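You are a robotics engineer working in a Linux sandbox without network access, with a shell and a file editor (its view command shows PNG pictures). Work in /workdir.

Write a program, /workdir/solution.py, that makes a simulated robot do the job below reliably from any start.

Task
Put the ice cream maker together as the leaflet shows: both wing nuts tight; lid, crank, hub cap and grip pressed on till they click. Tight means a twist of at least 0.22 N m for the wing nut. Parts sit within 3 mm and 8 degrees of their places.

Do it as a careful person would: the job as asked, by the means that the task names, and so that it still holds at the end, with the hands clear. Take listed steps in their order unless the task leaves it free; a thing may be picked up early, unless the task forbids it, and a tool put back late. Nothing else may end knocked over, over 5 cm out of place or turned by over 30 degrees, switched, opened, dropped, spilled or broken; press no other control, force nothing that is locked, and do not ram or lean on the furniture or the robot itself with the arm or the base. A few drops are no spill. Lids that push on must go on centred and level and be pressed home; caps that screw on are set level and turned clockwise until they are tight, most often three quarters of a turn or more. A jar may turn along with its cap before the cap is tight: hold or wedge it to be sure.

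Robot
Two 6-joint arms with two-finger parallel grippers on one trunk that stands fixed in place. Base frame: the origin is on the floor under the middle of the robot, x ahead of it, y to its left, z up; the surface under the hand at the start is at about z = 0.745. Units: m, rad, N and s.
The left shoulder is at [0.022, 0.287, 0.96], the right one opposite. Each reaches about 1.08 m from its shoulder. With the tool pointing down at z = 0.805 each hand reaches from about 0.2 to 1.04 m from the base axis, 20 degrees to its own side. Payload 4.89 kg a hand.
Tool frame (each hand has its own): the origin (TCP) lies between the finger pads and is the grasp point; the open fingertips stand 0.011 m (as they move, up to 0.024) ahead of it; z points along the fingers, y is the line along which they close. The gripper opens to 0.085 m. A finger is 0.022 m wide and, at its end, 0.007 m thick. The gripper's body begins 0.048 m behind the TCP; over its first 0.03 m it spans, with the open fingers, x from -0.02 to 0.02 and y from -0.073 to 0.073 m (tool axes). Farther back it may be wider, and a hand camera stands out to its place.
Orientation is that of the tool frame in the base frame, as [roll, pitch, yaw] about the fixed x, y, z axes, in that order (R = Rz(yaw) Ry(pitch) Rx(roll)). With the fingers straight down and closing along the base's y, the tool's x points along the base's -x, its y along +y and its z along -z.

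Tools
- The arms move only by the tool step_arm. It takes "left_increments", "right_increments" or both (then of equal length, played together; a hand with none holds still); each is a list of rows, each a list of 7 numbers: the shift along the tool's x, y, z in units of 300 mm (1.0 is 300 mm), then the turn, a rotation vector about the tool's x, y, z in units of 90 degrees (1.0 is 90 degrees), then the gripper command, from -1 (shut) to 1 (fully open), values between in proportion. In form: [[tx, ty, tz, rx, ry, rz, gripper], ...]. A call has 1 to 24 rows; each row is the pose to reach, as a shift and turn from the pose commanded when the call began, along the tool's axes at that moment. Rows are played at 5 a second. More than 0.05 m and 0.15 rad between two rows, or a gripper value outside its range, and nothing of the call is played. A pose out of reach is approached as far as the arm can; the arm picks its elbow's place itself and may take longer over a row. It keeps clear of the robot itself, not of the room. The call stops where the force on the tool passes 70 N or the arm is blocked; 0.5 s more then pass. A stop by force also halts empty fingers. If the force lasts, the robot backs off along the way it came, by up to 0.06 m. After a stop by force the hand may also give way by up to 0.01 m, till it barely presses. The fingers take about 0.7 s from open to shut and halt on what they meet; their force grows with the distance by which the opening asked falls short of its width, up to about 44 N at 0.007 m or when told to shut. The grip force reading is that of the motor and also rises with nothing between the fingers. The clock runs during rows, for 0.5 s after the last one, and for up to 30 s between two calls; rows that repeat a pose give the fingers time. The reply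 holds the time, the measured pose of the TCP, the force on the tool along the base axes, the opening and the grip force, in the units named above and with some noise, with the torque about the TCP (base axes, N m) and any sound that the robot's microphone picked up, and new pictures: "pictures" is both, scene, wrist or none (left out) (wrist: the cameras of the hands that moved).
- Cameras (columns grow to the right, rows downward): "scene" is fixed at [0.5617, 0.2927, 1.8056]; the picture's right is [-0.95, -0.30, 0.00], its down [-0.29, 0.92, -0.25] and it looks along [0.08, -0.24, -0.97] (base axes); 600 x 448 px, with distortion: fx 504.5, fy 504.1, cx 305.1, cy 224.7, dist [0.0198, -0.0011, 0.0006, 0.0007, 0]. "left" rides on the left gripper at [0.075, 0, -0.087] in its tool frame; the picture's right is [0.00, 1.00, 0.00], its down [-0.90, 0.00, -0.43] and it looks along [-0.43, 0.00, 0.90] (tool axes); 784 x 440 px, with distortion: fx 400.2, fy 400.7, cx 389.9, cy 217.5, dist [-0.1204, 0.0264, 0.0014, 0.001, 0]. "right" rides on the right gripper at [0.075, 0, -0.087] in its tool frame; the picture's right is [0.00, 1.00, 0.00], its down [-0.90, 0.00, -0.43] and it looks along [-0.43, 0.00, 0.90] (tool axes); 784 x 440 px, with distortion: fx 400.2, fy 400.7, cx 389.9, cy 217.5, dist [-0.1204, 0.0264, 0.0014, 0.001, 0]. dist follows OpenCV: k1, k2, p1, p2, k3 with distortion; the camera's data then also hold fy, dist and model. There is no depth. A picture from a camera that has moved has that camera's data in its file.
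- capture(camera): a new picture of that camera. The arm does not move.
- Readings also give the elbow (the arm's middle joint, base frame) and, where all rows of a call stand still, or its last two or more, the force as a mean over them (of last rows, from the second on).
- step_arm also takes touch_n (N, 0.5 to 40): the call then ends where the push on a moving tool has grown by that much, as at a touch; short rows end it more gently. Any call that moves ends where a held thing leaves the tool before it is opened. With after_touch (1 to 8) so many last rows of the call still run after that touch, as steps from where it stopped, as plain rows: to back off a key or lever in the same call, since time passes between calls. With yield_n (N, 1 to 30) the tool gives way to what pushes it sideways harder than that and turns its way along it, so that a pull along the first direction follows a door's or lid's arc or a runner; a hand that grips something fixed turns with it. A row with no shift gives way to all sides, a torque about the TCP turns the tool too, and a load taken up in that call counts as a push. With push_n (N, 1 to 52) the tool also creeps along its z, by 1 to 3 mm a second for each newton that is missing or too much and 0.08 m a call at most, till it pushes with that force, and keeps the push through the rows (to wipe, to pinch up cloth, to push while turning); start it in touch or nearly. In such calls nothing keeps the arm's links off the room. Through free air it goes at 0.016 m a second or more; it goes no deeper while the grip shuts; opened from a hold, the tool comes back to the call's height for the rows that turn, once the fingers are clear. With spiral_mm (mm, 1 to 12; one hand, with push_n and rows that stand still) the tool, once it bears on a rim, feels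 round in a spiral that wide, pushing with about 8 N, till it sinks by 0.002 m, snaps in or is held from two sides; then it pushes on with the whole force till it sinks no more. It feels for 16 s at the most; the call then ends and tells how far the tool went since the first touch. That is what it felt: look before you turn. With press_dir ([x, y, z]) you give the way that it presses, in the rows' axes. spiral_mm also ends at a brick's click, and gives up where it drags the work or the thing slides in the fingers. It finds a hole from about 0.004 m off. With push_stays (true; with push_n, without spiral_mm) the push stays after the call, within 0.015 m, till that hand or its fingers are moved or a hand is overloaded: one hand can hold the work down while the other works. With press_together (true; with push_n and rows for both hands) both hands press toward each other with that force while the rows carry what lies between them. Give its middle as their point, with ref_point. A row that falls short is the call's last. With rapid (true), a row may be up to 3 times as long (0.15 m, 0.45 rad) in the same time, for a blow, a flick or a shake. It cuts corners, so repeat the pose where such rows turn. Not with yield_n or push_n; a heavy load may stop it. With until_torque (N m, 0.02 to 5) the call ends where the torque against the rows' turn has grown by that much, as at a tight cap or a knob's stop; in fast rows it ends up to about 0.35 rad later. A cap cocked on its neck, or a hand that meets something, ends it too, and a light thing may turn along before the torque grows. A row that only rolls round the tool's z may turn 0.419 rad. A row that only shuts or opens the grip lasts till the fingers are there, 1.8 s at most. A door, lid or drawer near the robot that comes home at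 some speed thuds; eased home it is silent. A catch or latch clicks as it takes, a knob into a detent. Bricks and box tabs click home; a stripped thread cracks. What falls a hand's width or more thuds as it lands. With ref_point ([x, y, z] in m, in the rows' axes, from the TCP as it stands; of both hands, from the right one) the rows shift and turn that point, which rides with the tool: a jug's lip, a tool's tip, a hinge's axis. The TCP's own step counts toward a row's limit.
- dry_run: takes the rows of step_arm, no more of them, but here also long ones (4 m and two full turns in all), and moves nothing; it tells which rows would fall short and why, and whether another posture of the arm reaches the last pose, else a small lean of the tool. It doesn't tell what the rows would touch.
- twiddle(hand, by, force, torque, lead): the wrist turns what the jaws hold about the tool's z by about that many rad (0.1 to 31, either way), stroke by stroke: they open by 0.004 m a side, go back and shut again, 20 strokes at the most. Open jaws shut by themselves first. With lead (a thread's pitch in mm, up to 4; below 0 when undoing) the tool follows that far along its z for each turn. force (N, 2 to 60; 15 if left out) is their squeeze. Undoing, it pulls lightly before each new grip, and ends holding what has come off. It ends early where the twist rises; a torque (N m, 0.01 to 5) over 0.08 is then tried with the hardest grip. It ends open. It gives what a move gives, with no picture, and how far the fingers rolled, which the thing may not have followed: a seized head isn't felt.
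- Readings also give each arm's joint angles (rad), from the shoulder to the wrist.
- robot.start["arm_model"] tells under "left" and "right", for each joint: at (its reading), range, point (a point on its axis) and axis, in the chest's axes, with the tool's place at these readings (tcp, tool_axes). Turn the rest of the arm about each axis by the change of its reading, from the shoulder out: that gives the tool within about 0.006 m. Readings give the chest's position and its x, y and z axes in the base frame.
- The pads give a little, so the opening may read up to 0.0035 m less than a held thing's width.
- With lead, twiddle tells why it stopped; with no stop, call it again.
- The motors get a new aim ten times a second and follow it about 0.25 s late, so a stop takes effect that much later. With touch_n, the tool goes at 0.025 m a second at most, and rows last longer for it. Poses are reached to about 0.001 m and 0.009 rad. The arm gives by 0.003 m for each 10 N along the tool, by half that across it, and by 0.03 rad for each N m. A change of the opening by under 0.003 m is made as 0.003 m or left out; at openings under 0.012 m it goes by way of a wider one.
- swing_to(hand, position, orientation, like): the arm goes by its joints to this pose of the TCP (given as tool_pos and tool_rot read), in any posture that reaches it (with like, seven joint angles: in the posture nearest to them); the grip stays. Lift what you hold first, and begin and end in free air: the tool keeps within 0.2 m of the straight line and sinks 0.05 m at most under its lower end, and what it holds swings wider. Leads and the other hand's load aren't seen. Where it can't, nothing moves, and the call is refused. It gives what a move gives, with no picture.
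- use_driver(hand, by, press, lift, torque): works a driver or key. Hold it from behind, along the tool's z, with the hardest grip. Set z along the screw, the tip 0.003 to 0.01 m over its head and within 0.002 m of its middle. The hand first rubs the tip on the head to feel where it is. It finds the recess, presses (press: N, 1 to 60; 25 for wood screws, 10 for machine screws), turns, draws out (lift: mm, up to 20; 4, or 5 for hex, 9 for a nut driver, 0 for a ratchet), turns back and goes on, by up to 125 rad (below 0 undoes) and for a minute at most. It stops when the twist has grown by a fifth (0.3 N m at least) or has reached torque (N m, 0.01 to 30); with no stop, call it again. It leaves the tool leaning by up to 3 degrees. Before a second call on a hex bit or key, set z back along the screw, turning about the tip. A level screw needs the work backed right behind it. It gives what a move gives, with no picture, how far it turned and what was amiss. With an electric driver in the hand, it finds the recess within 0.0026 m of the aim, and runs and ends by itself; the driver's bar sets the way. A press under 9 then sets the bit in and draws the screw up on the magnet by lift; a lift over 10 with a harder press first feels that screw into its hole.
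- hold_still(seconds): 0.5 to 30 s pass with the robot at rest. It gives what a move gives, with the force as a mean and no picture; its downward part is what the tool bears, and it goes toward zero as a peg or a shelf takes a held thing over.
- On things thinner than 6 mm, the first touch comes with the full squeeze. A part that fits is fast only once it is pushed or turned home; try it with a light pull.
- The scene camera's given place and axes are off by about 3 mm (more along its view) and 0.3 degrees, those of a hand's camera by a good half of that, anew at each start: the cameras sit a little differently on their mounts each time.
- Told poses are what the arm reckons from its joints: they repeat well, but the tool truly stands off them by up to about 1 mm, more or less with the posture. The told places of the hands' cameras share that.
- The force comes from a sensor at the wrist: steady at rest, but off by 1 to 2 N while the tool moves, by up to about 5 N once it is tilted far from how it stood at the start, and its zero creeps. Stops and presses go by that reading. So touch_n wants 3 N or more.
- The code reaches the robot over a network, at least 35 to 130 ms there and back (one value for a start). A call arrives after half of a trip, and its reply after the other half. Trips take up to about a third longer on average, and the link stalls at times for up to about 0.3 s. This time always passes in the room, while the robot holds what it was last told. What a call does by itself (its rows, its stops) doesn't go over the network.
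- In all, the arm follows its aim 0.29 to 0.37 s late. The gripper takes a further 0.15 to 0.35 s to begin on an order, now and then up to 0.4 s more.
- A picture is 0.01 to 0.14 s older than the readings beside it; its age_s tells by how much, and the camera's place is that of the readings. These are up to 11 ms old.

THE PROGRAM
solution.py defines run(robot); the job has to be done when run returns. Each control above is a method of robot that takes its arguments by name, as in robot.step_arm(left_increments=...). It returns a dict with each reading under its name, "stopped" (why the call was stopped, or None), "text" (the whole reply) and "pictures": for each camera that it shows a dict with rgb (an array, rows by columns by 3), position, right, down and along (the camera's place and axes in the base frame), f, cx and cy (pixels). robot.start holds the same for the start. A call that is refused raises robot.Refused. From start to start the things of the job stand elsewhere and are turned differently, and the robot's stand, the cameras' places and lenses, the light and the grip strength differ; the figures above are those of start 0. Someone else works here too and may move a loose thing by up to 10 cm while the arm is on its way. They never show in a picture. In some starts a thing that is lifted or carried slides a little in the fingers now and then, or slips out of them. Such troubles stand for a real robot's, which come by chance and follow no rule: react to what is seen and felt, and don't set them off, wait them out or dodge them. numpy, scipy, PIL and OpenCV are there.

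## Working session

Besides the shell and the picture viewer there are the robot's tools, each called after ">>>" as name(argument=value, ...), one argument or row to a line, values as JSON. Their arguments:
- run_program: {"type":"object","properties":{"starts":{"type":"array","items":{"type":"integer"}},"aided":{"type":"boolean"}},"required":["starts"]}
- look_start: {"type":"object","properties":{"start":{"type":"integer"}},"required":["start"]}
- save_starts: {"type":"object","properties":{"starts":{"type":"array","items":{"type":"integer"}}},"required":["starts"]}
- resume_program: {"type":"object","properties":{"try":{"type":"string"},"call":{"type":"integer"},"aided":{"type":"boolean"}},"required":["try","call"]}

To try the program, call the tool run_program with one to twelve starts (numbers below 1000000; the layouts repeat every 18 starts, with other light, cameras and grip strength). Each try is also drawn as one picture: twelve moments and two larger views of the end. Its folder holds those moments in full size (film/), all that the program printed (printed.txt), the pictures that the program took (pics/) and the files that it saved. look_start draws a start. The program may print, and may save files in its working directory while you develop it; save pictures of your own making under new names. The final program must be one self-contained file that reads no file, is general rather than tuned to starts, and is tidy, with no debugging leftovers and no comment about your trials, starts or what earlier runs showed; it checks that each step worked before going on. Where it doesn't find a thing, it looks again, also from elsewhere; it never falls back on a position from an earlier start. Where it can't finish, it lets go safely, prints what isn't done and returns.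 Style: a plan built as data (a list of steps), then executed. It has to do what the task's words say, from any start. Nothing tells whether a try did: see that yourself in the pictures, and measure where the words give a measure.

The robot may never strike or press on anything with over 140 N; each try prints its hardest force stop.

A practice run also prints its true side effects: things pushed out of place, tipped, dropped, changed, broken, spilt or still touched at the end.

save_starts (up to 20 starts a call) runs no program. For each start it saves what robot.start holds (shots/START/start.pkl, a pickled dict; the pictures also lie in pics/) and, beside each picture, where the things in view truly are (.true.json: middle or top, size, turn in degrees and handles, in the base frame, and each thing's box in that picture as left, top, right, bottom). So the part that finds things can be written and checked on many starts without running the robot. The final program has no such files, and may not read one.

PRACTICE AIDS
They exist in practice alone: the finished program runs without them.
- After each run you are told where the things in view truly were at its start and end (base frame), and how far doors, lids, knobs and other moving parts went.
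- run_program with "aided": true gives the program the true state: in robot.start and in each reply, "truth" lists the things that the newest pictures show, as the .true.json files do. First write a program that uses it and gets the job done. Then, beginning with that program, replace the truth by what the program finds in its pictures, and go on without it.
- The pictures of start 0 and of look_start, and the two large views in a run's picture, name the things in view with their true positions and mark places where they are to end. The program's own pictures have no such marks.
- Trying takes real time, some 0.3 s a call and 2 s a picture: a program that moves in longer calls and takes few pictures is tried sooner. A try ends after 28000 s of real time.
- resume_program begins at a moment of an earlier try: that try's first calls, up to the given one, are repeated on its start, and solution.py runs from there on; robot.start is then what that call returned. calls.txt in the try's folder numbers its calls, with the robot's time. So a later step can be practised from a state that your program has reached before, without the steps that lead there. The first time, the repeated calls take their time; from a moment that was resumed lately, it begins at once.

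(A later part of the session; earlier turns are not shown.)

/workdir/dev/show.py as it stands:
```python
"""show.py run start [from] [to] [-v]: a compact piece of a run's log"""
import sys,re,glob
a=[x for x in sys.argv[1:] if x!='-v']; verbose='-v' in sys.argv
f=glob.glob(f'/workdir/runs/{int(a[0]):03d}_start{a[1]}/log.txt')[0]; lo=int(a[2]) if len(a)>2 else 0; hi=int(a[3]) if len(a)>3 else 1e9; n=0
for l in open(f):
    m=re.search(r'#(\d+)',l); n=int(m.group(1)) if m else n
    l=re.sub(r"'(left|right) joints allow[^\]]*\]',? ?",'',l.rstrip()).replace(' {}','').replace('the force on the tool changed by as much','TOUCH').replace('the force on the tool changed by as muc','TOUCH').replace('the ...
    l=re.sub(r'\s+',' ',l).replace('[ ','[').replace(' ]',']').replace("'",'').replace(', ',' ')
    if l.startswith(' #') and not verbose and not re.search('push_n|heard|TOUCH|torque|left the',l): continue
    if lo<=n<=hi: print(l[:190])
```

```bash
cd /workdir; for s in 66 64; do echo == $s; n=$(grep -n "torque" runs/018_start$s/log.txt | grep -v "until_torque': 0.1} *$" | grep -E "grown|grew|torque against|the torque" | head -1 | cut -d: -f1); awk -v n=$n 'NR>=n-8 && NR<=n+22' runs/018_start$s/log.txt | sed -E "s/\s+/ /g; s/'(left|right) joints allow[^]]*\]',? ?//" | cut -c1-170; done
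```

```text
== 66
 #296 t=590.9 r n=1 p=[625.5 186.5 934.9] F=[-1.0, 0.2, 1.2] Mz=0.01 w=56.0 
 #299 t=596.5 r n=1 p=[625.4 186.5 934.3] F=[-2.9, 1.6, 0.8] Mz=-0.01 w=4.0 
 #300 t=602.4 r n=16 p=[625.7 186.4 934.1] F=[-3.3, 1.2, 0.4] Mz=0.04 w=4.0 {'until_torque': 0.1} 
 #301 t=606.4 r n=16 p=[625.9 186.1 934.1] F=[-0.7, 2.0, 1.1] Mz=0.03 w=4.0 {'until_torque': 0.1} 
 #302 t=610.5 r n=16 p=[626.2 186.3 934.2] F=[-1.1, 2.6, 0.9] Mz=0.03 w=4.0 {'until_torque': 0.1} 
 stroke #302 pace=4 z=897.3 M=0.03 F=[-1.1 2.6 0.9] False
 #303 t=612.1 r n=1 p=[626.5 185.9 934.5] F=[-1.1, 0.3, 1.4] Mz=-0.02 w=56.8 
 #307 t=618.8 r n=1 p=[626.4 186.6 934.5] F=[-2.2, 2.1, 1.3] Mz=0.01 w=4.0 
 #308 t=621.7 r n=17 p=[626.4 186.8 934.4] F=[-1.9, 0.9, 0.7] Mz=-0.11 w=4.0 {'until_torque': 0.1} the torque grew by the amount asked; t 
 #309 t=622.8 r n=20 p=[626.4 186.8 934.4] F=[-1.3, -0.5, 1.5] Mz=-0.13 w=4.0 {'until_torque': 0.1} the torque grew by the amount asked; th 
 #310 t=623.8 r n=20 p=[626.4 186.8 934.4] F=[-0.9, -0.1, 1.2] Mz=-0.15 w=4.0 {'until_torque': 0.1} the torque grew by the amount asked; th 
 #311 t=624.8 r n=20 p=[626.4 186.9 934.4] F=[-1.6, -0.8, 2.0] Mz=-0.17 w=4.0 {'until_torque': 0.1} the torque grew by the amount asked; th 
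 #312 t=625.8 r n=20 p=[626.4 186.9 934.4] F=[-1.4, 0.4, 0.7] Mz=-0.17 w=4.0 {'until_torque': 0.1} the torque grew by the amount asked; th 
 #313 t=626.8 r n=20 p=[626.4 186.9 934.4] F=[-0.9, 0.1, 1.5] Mz=-0.22 w=4.0 {'until_torque': 0.1} the torque grew by the amount asked; th 
 #314 t=627.8 r n=20 p=[626.4 186.9 934.4] F=[-2.1, -1.4, 1.1] Mz=-0.22 w=4.0 {'until_torque': 0.1} the torque grew by the amount asked; th 
 #315 t=628.9 r n=19 p=[626.4 186.9 934.4] F=[-0.7, -0.1, 1.3] Mz=-0.22 w=4.0 {'until_torque': 0.1} the torque grew by the amount asked; th 
 #316 t=629.9 r n=19 p=[626.3 186.9 934.4] F=[-1.8, -0.2, 2.0] Mz=-0.28 w=4.0 {'until_torque': 0.1} the torque grew by the amount asked; th 
 #317 t=631.0 r n=19 p=[626.3 186.9 934.4] F=[-0.9, -0.1, 1.4] Mz=-0.28 w=4.0 {'until_torque': 0.1} the torque grew by the amount asked; th 
 #318 t=632.0 r n=19 p=[626.3 186.9 934.4] F=[-0.9, -0.7, 2.0] Mz=-0.32 w=4.0 {'until_torque': 0.1} the torque grew by the amount asked; th 
 #319 t=633.0 r n=19 p=[626.3 186.9 934.4] F=[-1.6, 0.1, 1.7] Mz=-0.34 w=4.0 {'until_torque': 0.1} the torque grew by the amount asked; th 
 #320 t=634.1 r n=19 p=[626.2 186.9 934.4] F=[0.0, 0.6, 0.6] Mz=-0.39 w=4.0 {'until_torque': 0.1} the torque grew by the amount asked; th 
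 #321 t=635.1 r n=18 p=[626.2 186.9 934.4] F=[-0.5, 0.0, 0.8] Mz=-0.44 w=4.0 {'until_torque': 0.1} the torque grew by the amount asked; th 
 #322 t=636.2 r n=18 p=[626.1 186.9 934.4] F=[-1.7, -0.6, 1.2] Mz=-0.33 w=4.0 {'until_torque': 0.1} the torque grew by the amount asked; th 
 #323 t=637.2 r n=18 p=[626. 186.9 934.4] F=[-1.7, -0.1, -0.2] Mz=-0.46 w=4.4 {'until_torque': 0.1} the torque grew by the amount asked; th 
 #324 t=638.3 r n=18 p=[625.9 186.9 934.4] F=[-1.9, -0.3, 0.5] Mz=-0.22 w=4.0 {'until_torque': 0.1} the torque grew by the amount asked; th 
 #325 t=639.3 r n=18 p=[626.2 186.5 934.4] F=[-0.5, -1.2, 1.5] Mz=-0.35 w=4.0 {'until_torque': 0.1} the torque grew by the amount asked; th 
 #326 t=640.4 r n=17 p=[626.7 186.1 934.4] F=[1.0, -0.9, 1.8] Mz=-0.22 w=4.0 {'until_torque': 0.1} the torque grew by the amount asked; th 
 #327 t=641.4 r n=17 p=[626.9 185.7 934.4] F=[0.2, -1.0, 1.1] Mz=-0.18 w=4.0 {'until_torque': 0.1} the torque grew by the amount asked; th 
 #328 t=642.4 r n=17 p=[627.4 185.3 934.4] F=[0.2, -1.2, 1.7] Mz=-0.17 w=4.0 {'until_torque': 0.1} the torque grew by the amount asked; th 
 #329 t=643.4 r n=17 p=[627.4 185.1 934.4] F=[-0.3, -1.9, 1.3] Mz=-0.05 w=4.0 {'until_torque': 0.1} the torque grew by the amount asked; th 
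 #330 t=644.4 r n=17 p=[627.7 184.6 934.4] F=[0.1, -1.3, 1.6] Mz=-0.28 w=4.0 {'until_torque': 0.1} the torque grew by the amount asked; th 
== 64
 #301 t=578.7 r n=1 p=[706. -73.7 938.3] F=[0.5, 0.1, 0.7] Mz=-0.03 w=55.6 
 #304 t=584.3 r n=1 p=[705.2 -74.5 935.4] F=[6.2, -1.5, 1.3] Mz=-0.07 w=4.6 
 #305 t=589.1 r n=16 p=[704.6 -72.8 935. ] F=[4.4, 2.8, 1.7] Mz=0.02 w=3.8 {'until_torque': 0.1} 
 #306 t=593.8 r n=16 p=[705.6 -72.5 936.3] F=[6.1, 2.7, 3.3] Mz=0.02 w=4.6 {'until_torque': 0.1} 
 #307 t=599.0 r n=16 p=[707. -73.8 938.1] F=[8.7, 0.5, 6.6] Mz=0.06 w=4.6 {'until_torque': 0.1} 
 stroke #307 pace=4 z=901.2 M=0.06 F=[8.7 0.5 6.6] False
 #308 t=601.8 r n=1 p=[707.1 -74. 938.1] F=[0.3, 0.3, 0.6] Mz=-0.03 w=56.0 
 #311 t=607.4 r n=1 p=[705.5 -74.3 934.7] F=[5.7, -0.7, 2.4] Mz=-0.07 w=4.6 
 #312 t=609.8 r n=17 p=[705.1 -73.1 934.3] F=[2.6, 2.4, -0.8] Mz=-0.11 w=3.8 {'until_torque': 0.1} the torque grew by the amount asked; th 
 #313 t=610.9 r n=21 p=[705.4 -73.1 933.9] F=[2.7, 2.4, -1.2] Mz=-0.09 w=3.8 {'until_torque': 0.1} the torque grew by the amount asked; th 
 #314 t=611.9 r n=20 p=[705.5 -73.2 933.5] F=[2.2, 1.7, 0.4] Mz=-0.06 w=3.8 {'until_torque': 0.1} the torque grew by the amount asked; th 
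 #315 t=613.0 r n=20 p=[705.3 -73.2 933.5] F=[0.2, 1.2, 0.7] Mz=-0.03 w=3.8 {'until_torque': 0.1} the torque grew by the amount asked; th 
 #316 t=613.9 r n=20 p=[705.4 -73.2 933.5] F=[0.4, 0.6, 0.5] Mz=0.0 w=3.8 {'until_torque': 0.1} the torque grew by the amount asked; th 
 #317 t=614.9 r n=20 p=[705.4 -73.3 933.5] F=[0.0, 0.6, 0.9] Mz=0.04 w=3.8 {'until_torque': 0.1} the torque grew by the amount asked; th 
 #318 t=615.9 r n=20 p=[705.5 -73.3 933.5] F=[-0.2, 0.7, 0.4] Mz=0.05 w=3.8 {'until_torque': 0.1} the torque grew by the amount asked; th 
 #319 t=616.8 r n=19 p=[705.5 -73.3 933.5] F=[0.4, 0.0, 0.7] Mz=0.06 w=4.6 {'until_torque': 0.1} the torque grew by the amount asked; th 
 #320 t=617.8 r n=19 p=[705.6 -73.3 933.5] F=[0.4, 0.6, 0.5] Mz=0.09 w=4.6 {'until_torque': 0.1} the torque grew by the amount asked; th 
 #340 t=645.2 r n=3 p=[707.9 -73.8 935.8] F=[2.3, -0.1, 1.1] Mz=-0.02 w=0.0 the held thing left the tool; the comma 
PRINT #340 first wing nut: the first wing nut slipped out of the fingers
 #342 t=648.7 r n=1 p=[706.3 -73.6 970.4] F=[0.0, 0.1, 0.1] Mz=-0.02 w=84.7 
STEP first wing nut t=650.1 #343
 tub #347 share=0.21 [19.8 21.4] seen=[25.6 26.7] moved [ 1.8 -3.7 -0.3] 1.52
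 sight #347 tub share=0.59 [56.9 61.6] seen=[40.3 35.5] moved [-0.3 2.3 -0. ] c=[616.8 -75.8 826. ] yaw=8 tilt=0.0 ERR=[-1.2 1.2 0. ] true yaw=9.0 tilt=0
 examine #347 share=0.26 [28.7 23.6] seen=[88.4 88.4] off [ 0.5 0.4 -0.1] c=[710.2 -62.4 906.3] yaw=-44 tilt=1.3 ERR=[-0.8 -0.4 -0.7] true yaw=12.0 tilt=0
 tub #353 share=0.44 [45. 53.6 37.8] seen=[36.2 11.6 29.5] moved [ 0.4 -2.4 -0.6] 2.15
 sight #353 tub share=0.48 [59.8 49.5 38.6] seen=[37.1 59.7 56.5] moved [ 0.2 -0.8 -0. ] c=[617.5 -79.1 825.5] yaw=10 tilt=0.0 ERR=[-0.5 -2.1 -0.5] true yaw=9.0 tilt=0
 examine #353 share=0.30 [33. 27.2 28.7] seen=[97.7 95.3 96.6] off [-0.3 -0.1 0.5] c=[709.9 -62.5 906.4] yaw=-21 tilt=2.3 ERR=[-1.1 -0.5 -0.6] true yaw=12.0 tilt=0
 take #353 right first wing nut (0, 0, 16) open=28 cost=0.1 lean 0->0 tilt 0->0 [710. -62.6 896. ]
 #354 t=667.0 r n=1 p=[770. 1.6 960.1] F=[-0.2, 0.2, 0.7] Mz=-0.02 w=28.3 
 #357 t=671.4 r n=10 p=[709.8 -62.9 940.8] F=[0.0, 0.6, 0.7] Mz=-0.01 w=28.3 {'touch_n': 5} 
 #358 t=672.9 r n=4 p=[709.5 -62.8 932.8] F=[0.0, 0.4, 0.7] Mz=0.0 w=28.3 {'touch_n': 5} 
```

```bash
cd /workdir; for s in 64 71 57 55; do echo == $s; grep -E "^   #" runs/018_start$s/log.txt | awk '{for(i=1;i<=NF;i++) if($i ~ /^Mz=/){m=substr($i,4)}; t=($0 ~ /grew/)?"*":""; if (m+0>0.075 || m+0<-0.075 || t=="*") printf "%s:%s%s ", $1, m, t}' | cut -c1-2200; echo; done; grep -h "" runs/018_start64/calls.txt | sed -n 1,3p; tail -30 runs/018_start64/printed.txt | cut -c1-200
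```

```text
== 64
#312:-0.11* #313:-0.09* #314:-0.06* #315:-0.03* #316:0.0* #317:0.04* #318:0.05* #319:0.06* #320:0.09* #359:0.33 #360:0.34 #361:0.18* #362:0.17* #363:0.18* #364:0.17* #365:0.17* #366:0.19* #367:0.18* #368:0.18* #369:0.18* #370:0.19* #371:0.18* #372:0.21* #373:0.19* #374:0.2* #375:0.21* #376:0.19* #377:0.2* #378:0.21* #379:0.19* #380:0.19* #381:0.19* #382:0.19* #383:0.22* #384:0.06* #385:0.02* #386:0.15* #387:0.13* #388:0.08* #389:0.1* #390:0.11* #391:-0.01* #392:-0.04* #393:-0.1* #394:-0.1* #395:-0.1* #396:-0.06* #397:-0.17* #398:-0.24* #399:-0.11* #400:-0.14* #401:-0.13* #402:-0.1* #403:-0.12* #404:-0.2* #405:-0.16* #406:-0.13* #407:-0.09* #408:-0.15* #409:-0.11* #410:-0.03* #411:-0.01* #412:-0.1* #413:-0.09* #414:-0.1* #415:-0.1* #416:-0.09* #417:-0.09* #418:-0.09* #419:-0.18* #420:-0.11* #421:-0.12* #438:-0.11 

== 71
#417:0.08 #418:0.08 #424:0.06* #425:0.0* #426:0.04* #427:0.07* #428:0.08* #429:0.11* #509:-0.17 #510:-0.14 #511:-0.14 #513:-0.16 

== 57
#153:0.08 #154:0.09 #155:0.08 #164:0.14 #319:-0.1* #320:-0.12* #321:-0.12* #322:-0.15* #323:-0.15* #324:-0.18* #325:-0.19* #326:-0.21* #327:-0.23* #328:-0.26* #329:-0.29* #330:-0.29* #331:-0.33* #332:-0.38* #333:-0.4* #334:-0.36* #335:-0.48* #336:-0.47* #337:-0.52* #338:-0.27* #339:-0.15* #340:-0.2* #341:-0.27* #342:-0.14* #343:-0.13* #344:-0.2* #345:-0.2* #346:-0.11* #347:-0.26* #348:-0.2* #349:-0.18* #350:-0.06* #351:-0.19* #352:-0.05* #353:-0.27* #354:-0.13* #355:-0.15* #356:-0.22* #357:-0.23* #358:-0.17* #359:-0.25* #360:-0.16* #361:-0.25* #362:-0.16* #363:-0.09* #364:-0.11* #365:-0.06* #366:-0.06* #367:-0.05* #368:-0.02* #369:-0.02* #370:-0.03* #371:0.01* #372:-0.02* #373:0.0* #374:-0.02* #375:0.01* #376:-0.04* #377:-0.02* #378:-0.03* #383:-0.08 #384:-0.05* #385:-0.08* #386:-0.11* #387:-0.04* #388:0.01*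 #389:0.07* #390:0.1* #578:-0.12* #579:-0.12* #580:-0.17* #581:-0.17* #582:-0.2* #583:-0.21* #584:-0.23* #585:-0.25* #586:-0.28* #587:-0.31* #588:-0.33* #589:-0.37* #590:-0.39* #591:-0.43* #592:-0.48* #593:-0.52* #594:-0.53* #595:-0.23* #596:-0.15* #597:-0.13* #598:-0.1* #599:-0.16* #600:-0.2* #601:-0.11* #602:-0.19* #603:-0.13* #604:-0.18* #605:-0.09* #606:-0.11* #607:-0.1* #608:-0.09* #609:-0.11* #610:-0.21* #611:-0.17* #612:-0.09* #613:-0.08* #614:-0.12* #615:-0.15* #616:-0.11* #617:-0.08* #618:-0.06* #619:-0.07* #620:-0.09* #621:-0.1* #622:-0.12* #623:-0.25* #624:-0.13* #625:-0.09* #626:-0.14* #627:-0.09* #628:-0.11* #629:-0.14* #630:-0.19* #631:-0.18* #632:-0.1* #633:-0.14* #634:-0.22* #635:-0.16* #636:-0.12* #637:-0.14* #642:0.33 

== 55
#133:0.11 #168:0.09 #169:0.09 #765:-0.09* #766:-0.13* #767:-0.12* #768:-0.15* #769:-0.16* #770:-0.18* #771:-0.2* #772:-0.21* #773:-0.24* #774:-0.24* #775:-0.23* #776:-0.25* #777:-0.27* #778:-0.38* #779:-0.35* #780:-0.39* #781:-0.32* #782:-0.2* #783:-0.18* #784:-0.07* #785:-0.04* #786:-0.04* #787:-0.05* #788:-0.01* #789:-0.03* #790:-0.03* #791:-0.02* #792:-0.07* #793:-0.01* #794:-0.03* #795:0.01* #796:-0.02* #797:0.0* #798:-0.02* #799:-0.01* #800:0.0* #801:0.01* #802:-0.01* #803:-0.02* #804:0.03* #805:0.03* #806:-0.03* #807:-0.04* #808:0.03* #809:-0.04* #810:-0.02* #811:-0.05* #812:0.04* #813:-0.08* #814:0.01* #815:-0.04* #816:-0.09* #817:-0.05* #818:0.04* #819:-0.08* #820:0.01* #821:-0.06* #822:-0.06* #823:0.01* #824:-0.06* #829:0.37 

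1 2.0 s step_arm
2 3.8 s step_arm
3 3.8 s capture
```

```bash
cd /workdir; python dev/show.py 18 64 205 304 -v | sed -E 's/\{until_torque: 0.1\}/UT/; s/ t=[0-9.]+ [rl] / /' | grep -vE "w=5[56]\.[0-9] *$" | cut -c1-120 | head -80
```

```text
 #205 n=1 p=[608.8 -82.6 922.] F=[0.1 0.4 -0.3] Mz=0.01 w=41.3
 #207 n=1 p=[608.6 -82.2 956.9] F=[0.2 0.3 -0.9] Mz=-0.01 w=85.1
 tub #211 share=0.59 [62.8 56.7] seen=[50. 64.9] moved [0.2 0. -0.1] 0.06
 sight #211 dasher share=0.69 [68.5 68.9] seen=[63.9 62.2] moved [-0.2 -0.6 0.] c=[609.7 -82.5 850.9] yaw=-175 tilt=0.0 
 examine #211 share=0.81 [81.1 81.7] seen=[74.4 65.9] off [-0.3 -0.4 0.2] c=[609.3 -82.8 895.6] yaw=20 tilt=0.9 ERR=[0.3
STEP first wing nut t=380.1 #211
 polish #218 first wing nut share=0.52 [53.8 50.8 52.7] seen=[100. 100. 100.] c=[487.2 -360. 764.5] yaw=-131 tilt=0.0 ER
 tub #224 share=0.54 [52.9 52.8 55.2] seen=[26.4 11.2 27.6] moved [-0.6 -1. -0.7] 0.03
 sight #224 tub share=0.55 [60.6 46.5 59.6] seen=[74.2 93.5 71.] moved [0.3 0.1 -0.] c=[610. -82. 825.7] yaw=5 tilt=0.0 
 take #224 right first wing nut (0 0 16) open=28 cost=0.2 lean 0->0 tilt 0->0 [704. -72.9 896.9]
 #225 n=1 p=[679. 11.1 959.9] F=[0.1 0.7 0.7] Mz=-0.03 w=28.3
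 #228 n=10 p=[487.4 -359.9 799.2] F=[-0.3 0.4 0.7] Mz=-0.01 w=28.3 {touch_n: 5}
 #229 n=4 p=[487.3 -360.1 791.7] F=[0.1 -0.1 1.0] Mz=-0.01 w=28.3 {touch_n: 5}
 #230 n=1 p=[487.3 -360.1 791.6] F=[0.0 0.4 0.9] Mz=0.0 w=3.8
 took #230 share=0.56 [56.3] seen=[100.] w=3.8
 gauge #234 share=0.53 [52.7] seen=[40.1] shift [-1.2 -0. 0.1] turn [-0. -0.4 -0.] c=[704.3 -74.9 931.4] yaw=-160 tilt=0
 tub #234 share=0.59 [58.6] seen=[20.6] moved [0. 0.1 0.1] 0.08
 #237 n=12 p=[701.6 -68.8 944.3] F=[-0.2 0.3 1.4] Mz=-0.02 w=3.8 {touch_n: 4} TOUCH
 felt #238 [0. -0. -0.]
 #239 n=2 p=[703.5 -73.5 947.4] F=[0.3 0.5 0.0] Mz=-0.04 w=3.8 {touch_n: 4}
 #240 n=6 p=[703.2 -73.3 941.] F=[-0.4 0.7 0.8] Mz=0.03 w=3.8 {touch_n: 4} TOUCH
 ledge #240 11 calls=2 off=[0. 0.] h=7.7
 inserted #240 h=7.7
 #241 n=5 p=[703.2 -73.3 941.] F=[-0.1 0.6 3.3] Mz=0.03 w=3.8 {push_n: 3}
 #242 n=12 p=[704. -72.5 940.4] F=[1.0 3.3 3.6] Mz=0.02 w=3.8 {push_n: 3 until_torque: 0.1}
 #243 n=11 p=[704.7 -74.6 940.6] F=[6.2 0.9 2.8] Mz=0.02 w=3.8 {push_n: 3 until_torque: 0.1}
 #247 n=1 p=[704.4 -74.1 940.7] F=[4.2 -0.4 0.9] Mz=0.0 w=3.8
 #248 n=13 p=[705. -74.5 939.9] F=[4.9 0.8 1.5] Mz=0.01 w=3.8 {until_torque: 0.1 push_n: 3}
 #249 n=13 p=[704.7 -74.4 939.4] F=[5.3 0.4 3.1] Mz=0.02 w=3.8 {until_torque: 0.1 push_n: 3}
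 stroke #249 pace=8 z=902.5 M=0.04 F=[5.3 0.4 3.1] False
 #253 n=1 p=[704.1 -74.1 939.4] F=[3.1 0.1 0.6] Mz=0.0 w=3.8
 #254 n=13 p=[704. -72.6 939.1] F=[4.0 2.7 2.3] Mz=0.02 w=3.8 {until_torque: 0.1 push_n: 3}
 #255 n=13 p=[705. -73. 939.2] F=[5.9 2.7 3.3] Mz=0.03 w=3.8 {until_torque: 0.1 push_n: 3}
 stroke #255 pace=8 z=902.3 M=0.05 F=[5.9 2.7 3.3] False
 #260 n=1 p=[704.2 -73.5 939.3] F=[3.5 0.6 0.6] Mz=0.03 w=3.8
 #261 n=10 p=[704.4 -73.3 939.4] F=[3.3 2.3 -0.4] Mz=0.02 w=3.8 UT
 stroke #261 pace=22 z=902.5 M=0.02 F=[3.3 2.3 -0.4] False
 #264 n=1 p=[704.1 -73.8 939.3] F=[3.3 0.3 0.6] Mz=-0.01 w=3.8
 #265 n=10 p=[704.6 -73.6 939.8] F=[4.6 0.5 0.7] Mz=0.02 w=3.8 UT
 stroke #265 pace=22 z=902.9 M=0.05 F=[4.6 0.5 0.7] False
 #270 n=1 p=[704.6 -73.8 938.3] F=[4.1 -0.2 0.1] Mz=-0.01 w=3.8
 #271 n=10 p=[704.7 -73.4 938.6] F=[4.4 0.4 0.7] Mz=0.03 w=3.8 UT
 stroke #271 pace=22 z=901.7 M=0.04 F=[4.4 0.4 0.7] False
 #276 n=1 p=[704.5 -73.7 937.5] F=[4.3 -0.6 0.4] Mz=0.01 w=3.8
 #277 n=10 p=[705.3 -73.1 938.1] F=[5.5 0.4 1.4] Mz=0.03 w=3.8 UT
 stroke #277 pace=22 z=901.2 M=0.05 F=[5.5 0.4 1.4] False
 #280 n=1 p=[704.6 -73.7 937.3] F=[4.4 -0.3 0.7] Mz=0.01 w=3.8
 #281 n=10 p=[705.2 -73.3 938.4] F=[5.0 0.5 1.0] Mz=0.03 w=3.8 UT
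 stroke #281 pace=22 z=901.5 M=0.03 F=[5. 0.5 1.] False
 #286 n=1 p=[704.9 -73.7 936.4] F=[4.5 -0.9 0.9] Mz=0.0 w=3.8
 #287 n=10 p=[705.6 -73. 937.7] F=[6.2 -0.2 2.6] Mz=0.01 w=3.8 UT
 stroke #287 pace=22 z=900.8 M=0.04 F=[6.2 -0.2 2.6] False
 #291 n=1 p=[704.4 -74.7 935.6] F=[4.7 -1.4 0.3] Mz=-0.05 w=4.6
 #292 n=16 p=[704.3 -73.3 935.4] F=[4.1 0.9 0.8] Mz=0.03 w=3.8 UT
 #293 n=16 p=[705.3 -73.3 936.5] F=[5.0 2.7 1.3] Mz=0.03 w=3.8 UT
 #294 n=16 p=[706. -74. 938.2] F=[7.5 0.2 4.6] Mz=0.03 w=4.6 UT
 stroke #294 pace=4 z=901.3 M=0.02 F=[7.5 0.2 4.6] False
 #297 n=1 p=[704.9 -74.8 936.5] F=[5.2 -1.6 1.9] Mz=-0.05 w=4.6
 #298 n=17 p=[704.5 -73.2 936.2] F=[5.1 2.6 2.3] Mz=0.02 w=3.8 UT
 #299 n=17 p=[705. -73.2 937.1] F=[6.2 3.1 3.3] Mz=0.03 w=4.6 UT
 #300 n=17 p=[705.7 -73.7 938.7] F=[8.3 0.2 5.0] Mz=0.06 w=4.6 UT
 stroke #300 pace=4 z=901.8 M=0.06 F=[8.3 0.2 5.] False
 #304 n=1 p=[705.2 -74.5 935.4] F=[6.2 -1.5 1.3] Mz=-0.07 w=4.6
```

```bash
cd /workdir; for s in 55 59 57 66 71 64; do echo == $s; grep -nE "left the tool|SLID" runs/018_start$s/log.txt | sed -E 's/\s+/ /g' | cut -c1-150 | head -8; done; for s in 55 59; do n=$(grep -n "left the tool" runs/018_start$s/log.txt | head -1 | cut -d: -f1); sed -n "$((n-3)),$((n))p" runs/018_start$s/log.txt | sed -E 's/\s+/ /g' | cut -c1-150; done
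```

```text
== 55
36: gauge #83 share=0.53 [52.7] seen=[95.1] shift [3.1 0.2 1.6] turn [-0.2 0.8 0.1] SLID c=[715.9 149.4 963.1] yaw=-30 tilt=0.8 ERR=[-3.1 1.4 21.1] tr
116: gauge #200 share=0.82 [82.4] seen=[87.] shift [ 0. -0. 3.3] turn [-0. 0.2 -0. ] SLID c=[718.4 147. 957.1] yaw=-46 tilt=0.2 ERR=[-0.6 -0. -0.9] tr
401: gauge #683 share=0.50 [49.7] seen=[61.2] shift [-1.6 0. 2.4] turn [-0. 0.4 0. ] SLID c=[802. 99.8 927.9] yaw=-15 tilt=0.4 ERR=[ 1. -0.2 -2.1] tru
== 59
35: #80 t=153.6 l n=20 p=[ 787.9 321.4 1044.8] F=[-0.2, 0.4, -0.1] Mz=0.01 w=0.0 the held thing left the tool; the comman 
== 57
302: gauge #496 share=0.55 [55.3] seen=[51.] shift [-2.6 -0.1 1.8] turn [-0. -1.1 0. ] SLID c=[773. 35.3 929.4] yaw=-164 tilt=1.0 ERR=[ 1. 0.3 -2.6] t
432: #665 t=1157.2 r n=3 p=[770.9 37. 933.1] F=[0.2, 0.3, -0.7] Mz=0.02 w=0.0 the held thing left the tool; the comma 
== 66
427: #639 t=1154.9 r n=3 p=[593.7 -12.5 934. ] F=[-1.6, 1.0, 1.2] Mz=0.0 w=0.0 the held thing left the tool; the comma 
444: #660 t=1192.4 r n=15 p=[598.7 -19.5 933.6] F=[-1.1, 1.4, 1.0] Mz=0.02 w=0.0 {'push_n': 3, 'until_torque': 0.1} the held thing left the tool; the 
== 71
202: gauge #342 share=0.53 [52.9] seen=[49.] shift [-2.6 -0. 1.2] turn [ 0. -0.1 0. ] SLID c=[771.4 -78.1 931.3] yaw=-163 tilt=0.1 ERR=[ 1.4 0.9 -1.7]
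273: #449 t=779.1 r n=4 p=[771.8 -83. 936.6] F=[-3.0, 1.7, -0.7] Mz=0.0 w=0.0 the held thing left the tool; the comma 
291: gauge #508 share=0.58 [58.] seen=[59.1] shift [-1.1 0.1 1.8] turn [ 0. -8.7 0. ] SLID c=[678.7 102.7 779.4] yaw=-150 tilt=8.8 ERR=[-1.3 0.7 0.4] 
== 64
210: #340 t=645.2 r n=3 p=[707.9 -73.8 935.8] F=[2.3, -0.1, 1.1] Mz=-0.02 w=0.0 the held thing left the tool; the comma 
 #77 t=148.8 l n=4 p=[788.5 321.6 918.8] F=[-0.4, 0.5, 0.7] Mz=0.02 w=34.0 {'touch_n': 5} 
 #78 t=150.3 l n=1 p=[788.5 321.6 918.7] F=[-0.3, 0.6, 0.8] Mz=0.01 w=10.0 
 took #78 share=0.65 [65.1] seen=[100.] w=10.0
 #80 t=153.6 l n=20 p=[ 787.9 321.4 1044.8] F=[-0.2, 0.4, -0.1] Mz=0.01 w=0.0 the held thing left the tool; the comman sed: invalid option -- '3'
Usage: sed [OPTION]... {script-only-if-no-other-script} [input-file]...

  -n, --quiet, --silent
                 suppress automatic printing of pattern space
      --debug
                 annotate program execution
  -e script, --expression=script
                 add the script to the commands to be executed
  -f script-file, --file=script-file
                 add the contents of script-file to the commands to be executed
  --follow-symlinks
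                 follow symlinks when processing in place
  -i[SUFFIX], --in-place[=SUFFIX]
                 edit files in place (makes backup if SUFFIX supplied)
  -l N, --line-length=N
                 specify the desired line-wrap length for the 'l' command
  --posix
                 disable all GNU extensions.
  -E, -r, --regexp-extended
                 use extended regular expressions in the script
                 (for portability use POSIX -E).
  -s, --separate
                 consider files as separate rather than as a single,
                 continuous long stream.
      --sandbox
                 operate in sandbox mode (disable e/r/w commands).
  -u, --unbuffered
                 load minimal amounts of data from the input files and flush
                 the output buffers more often
  -z, --null-data
                 separate lines by NUL characters
      --help     display this help and exit
      --version  output version information and exit

If no -e, --expression, -f, or --file option is given, then the first
non-option argument is taken as the sed script to interpret.  All
remaining arguments are names of input files; if no input files are
specified, then the standard input is read.

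GNU sed home page: <https://www.gnu.org/software/sed/>.
General help using GNU software: <https://www.gnu.org/gethelp/>.
```

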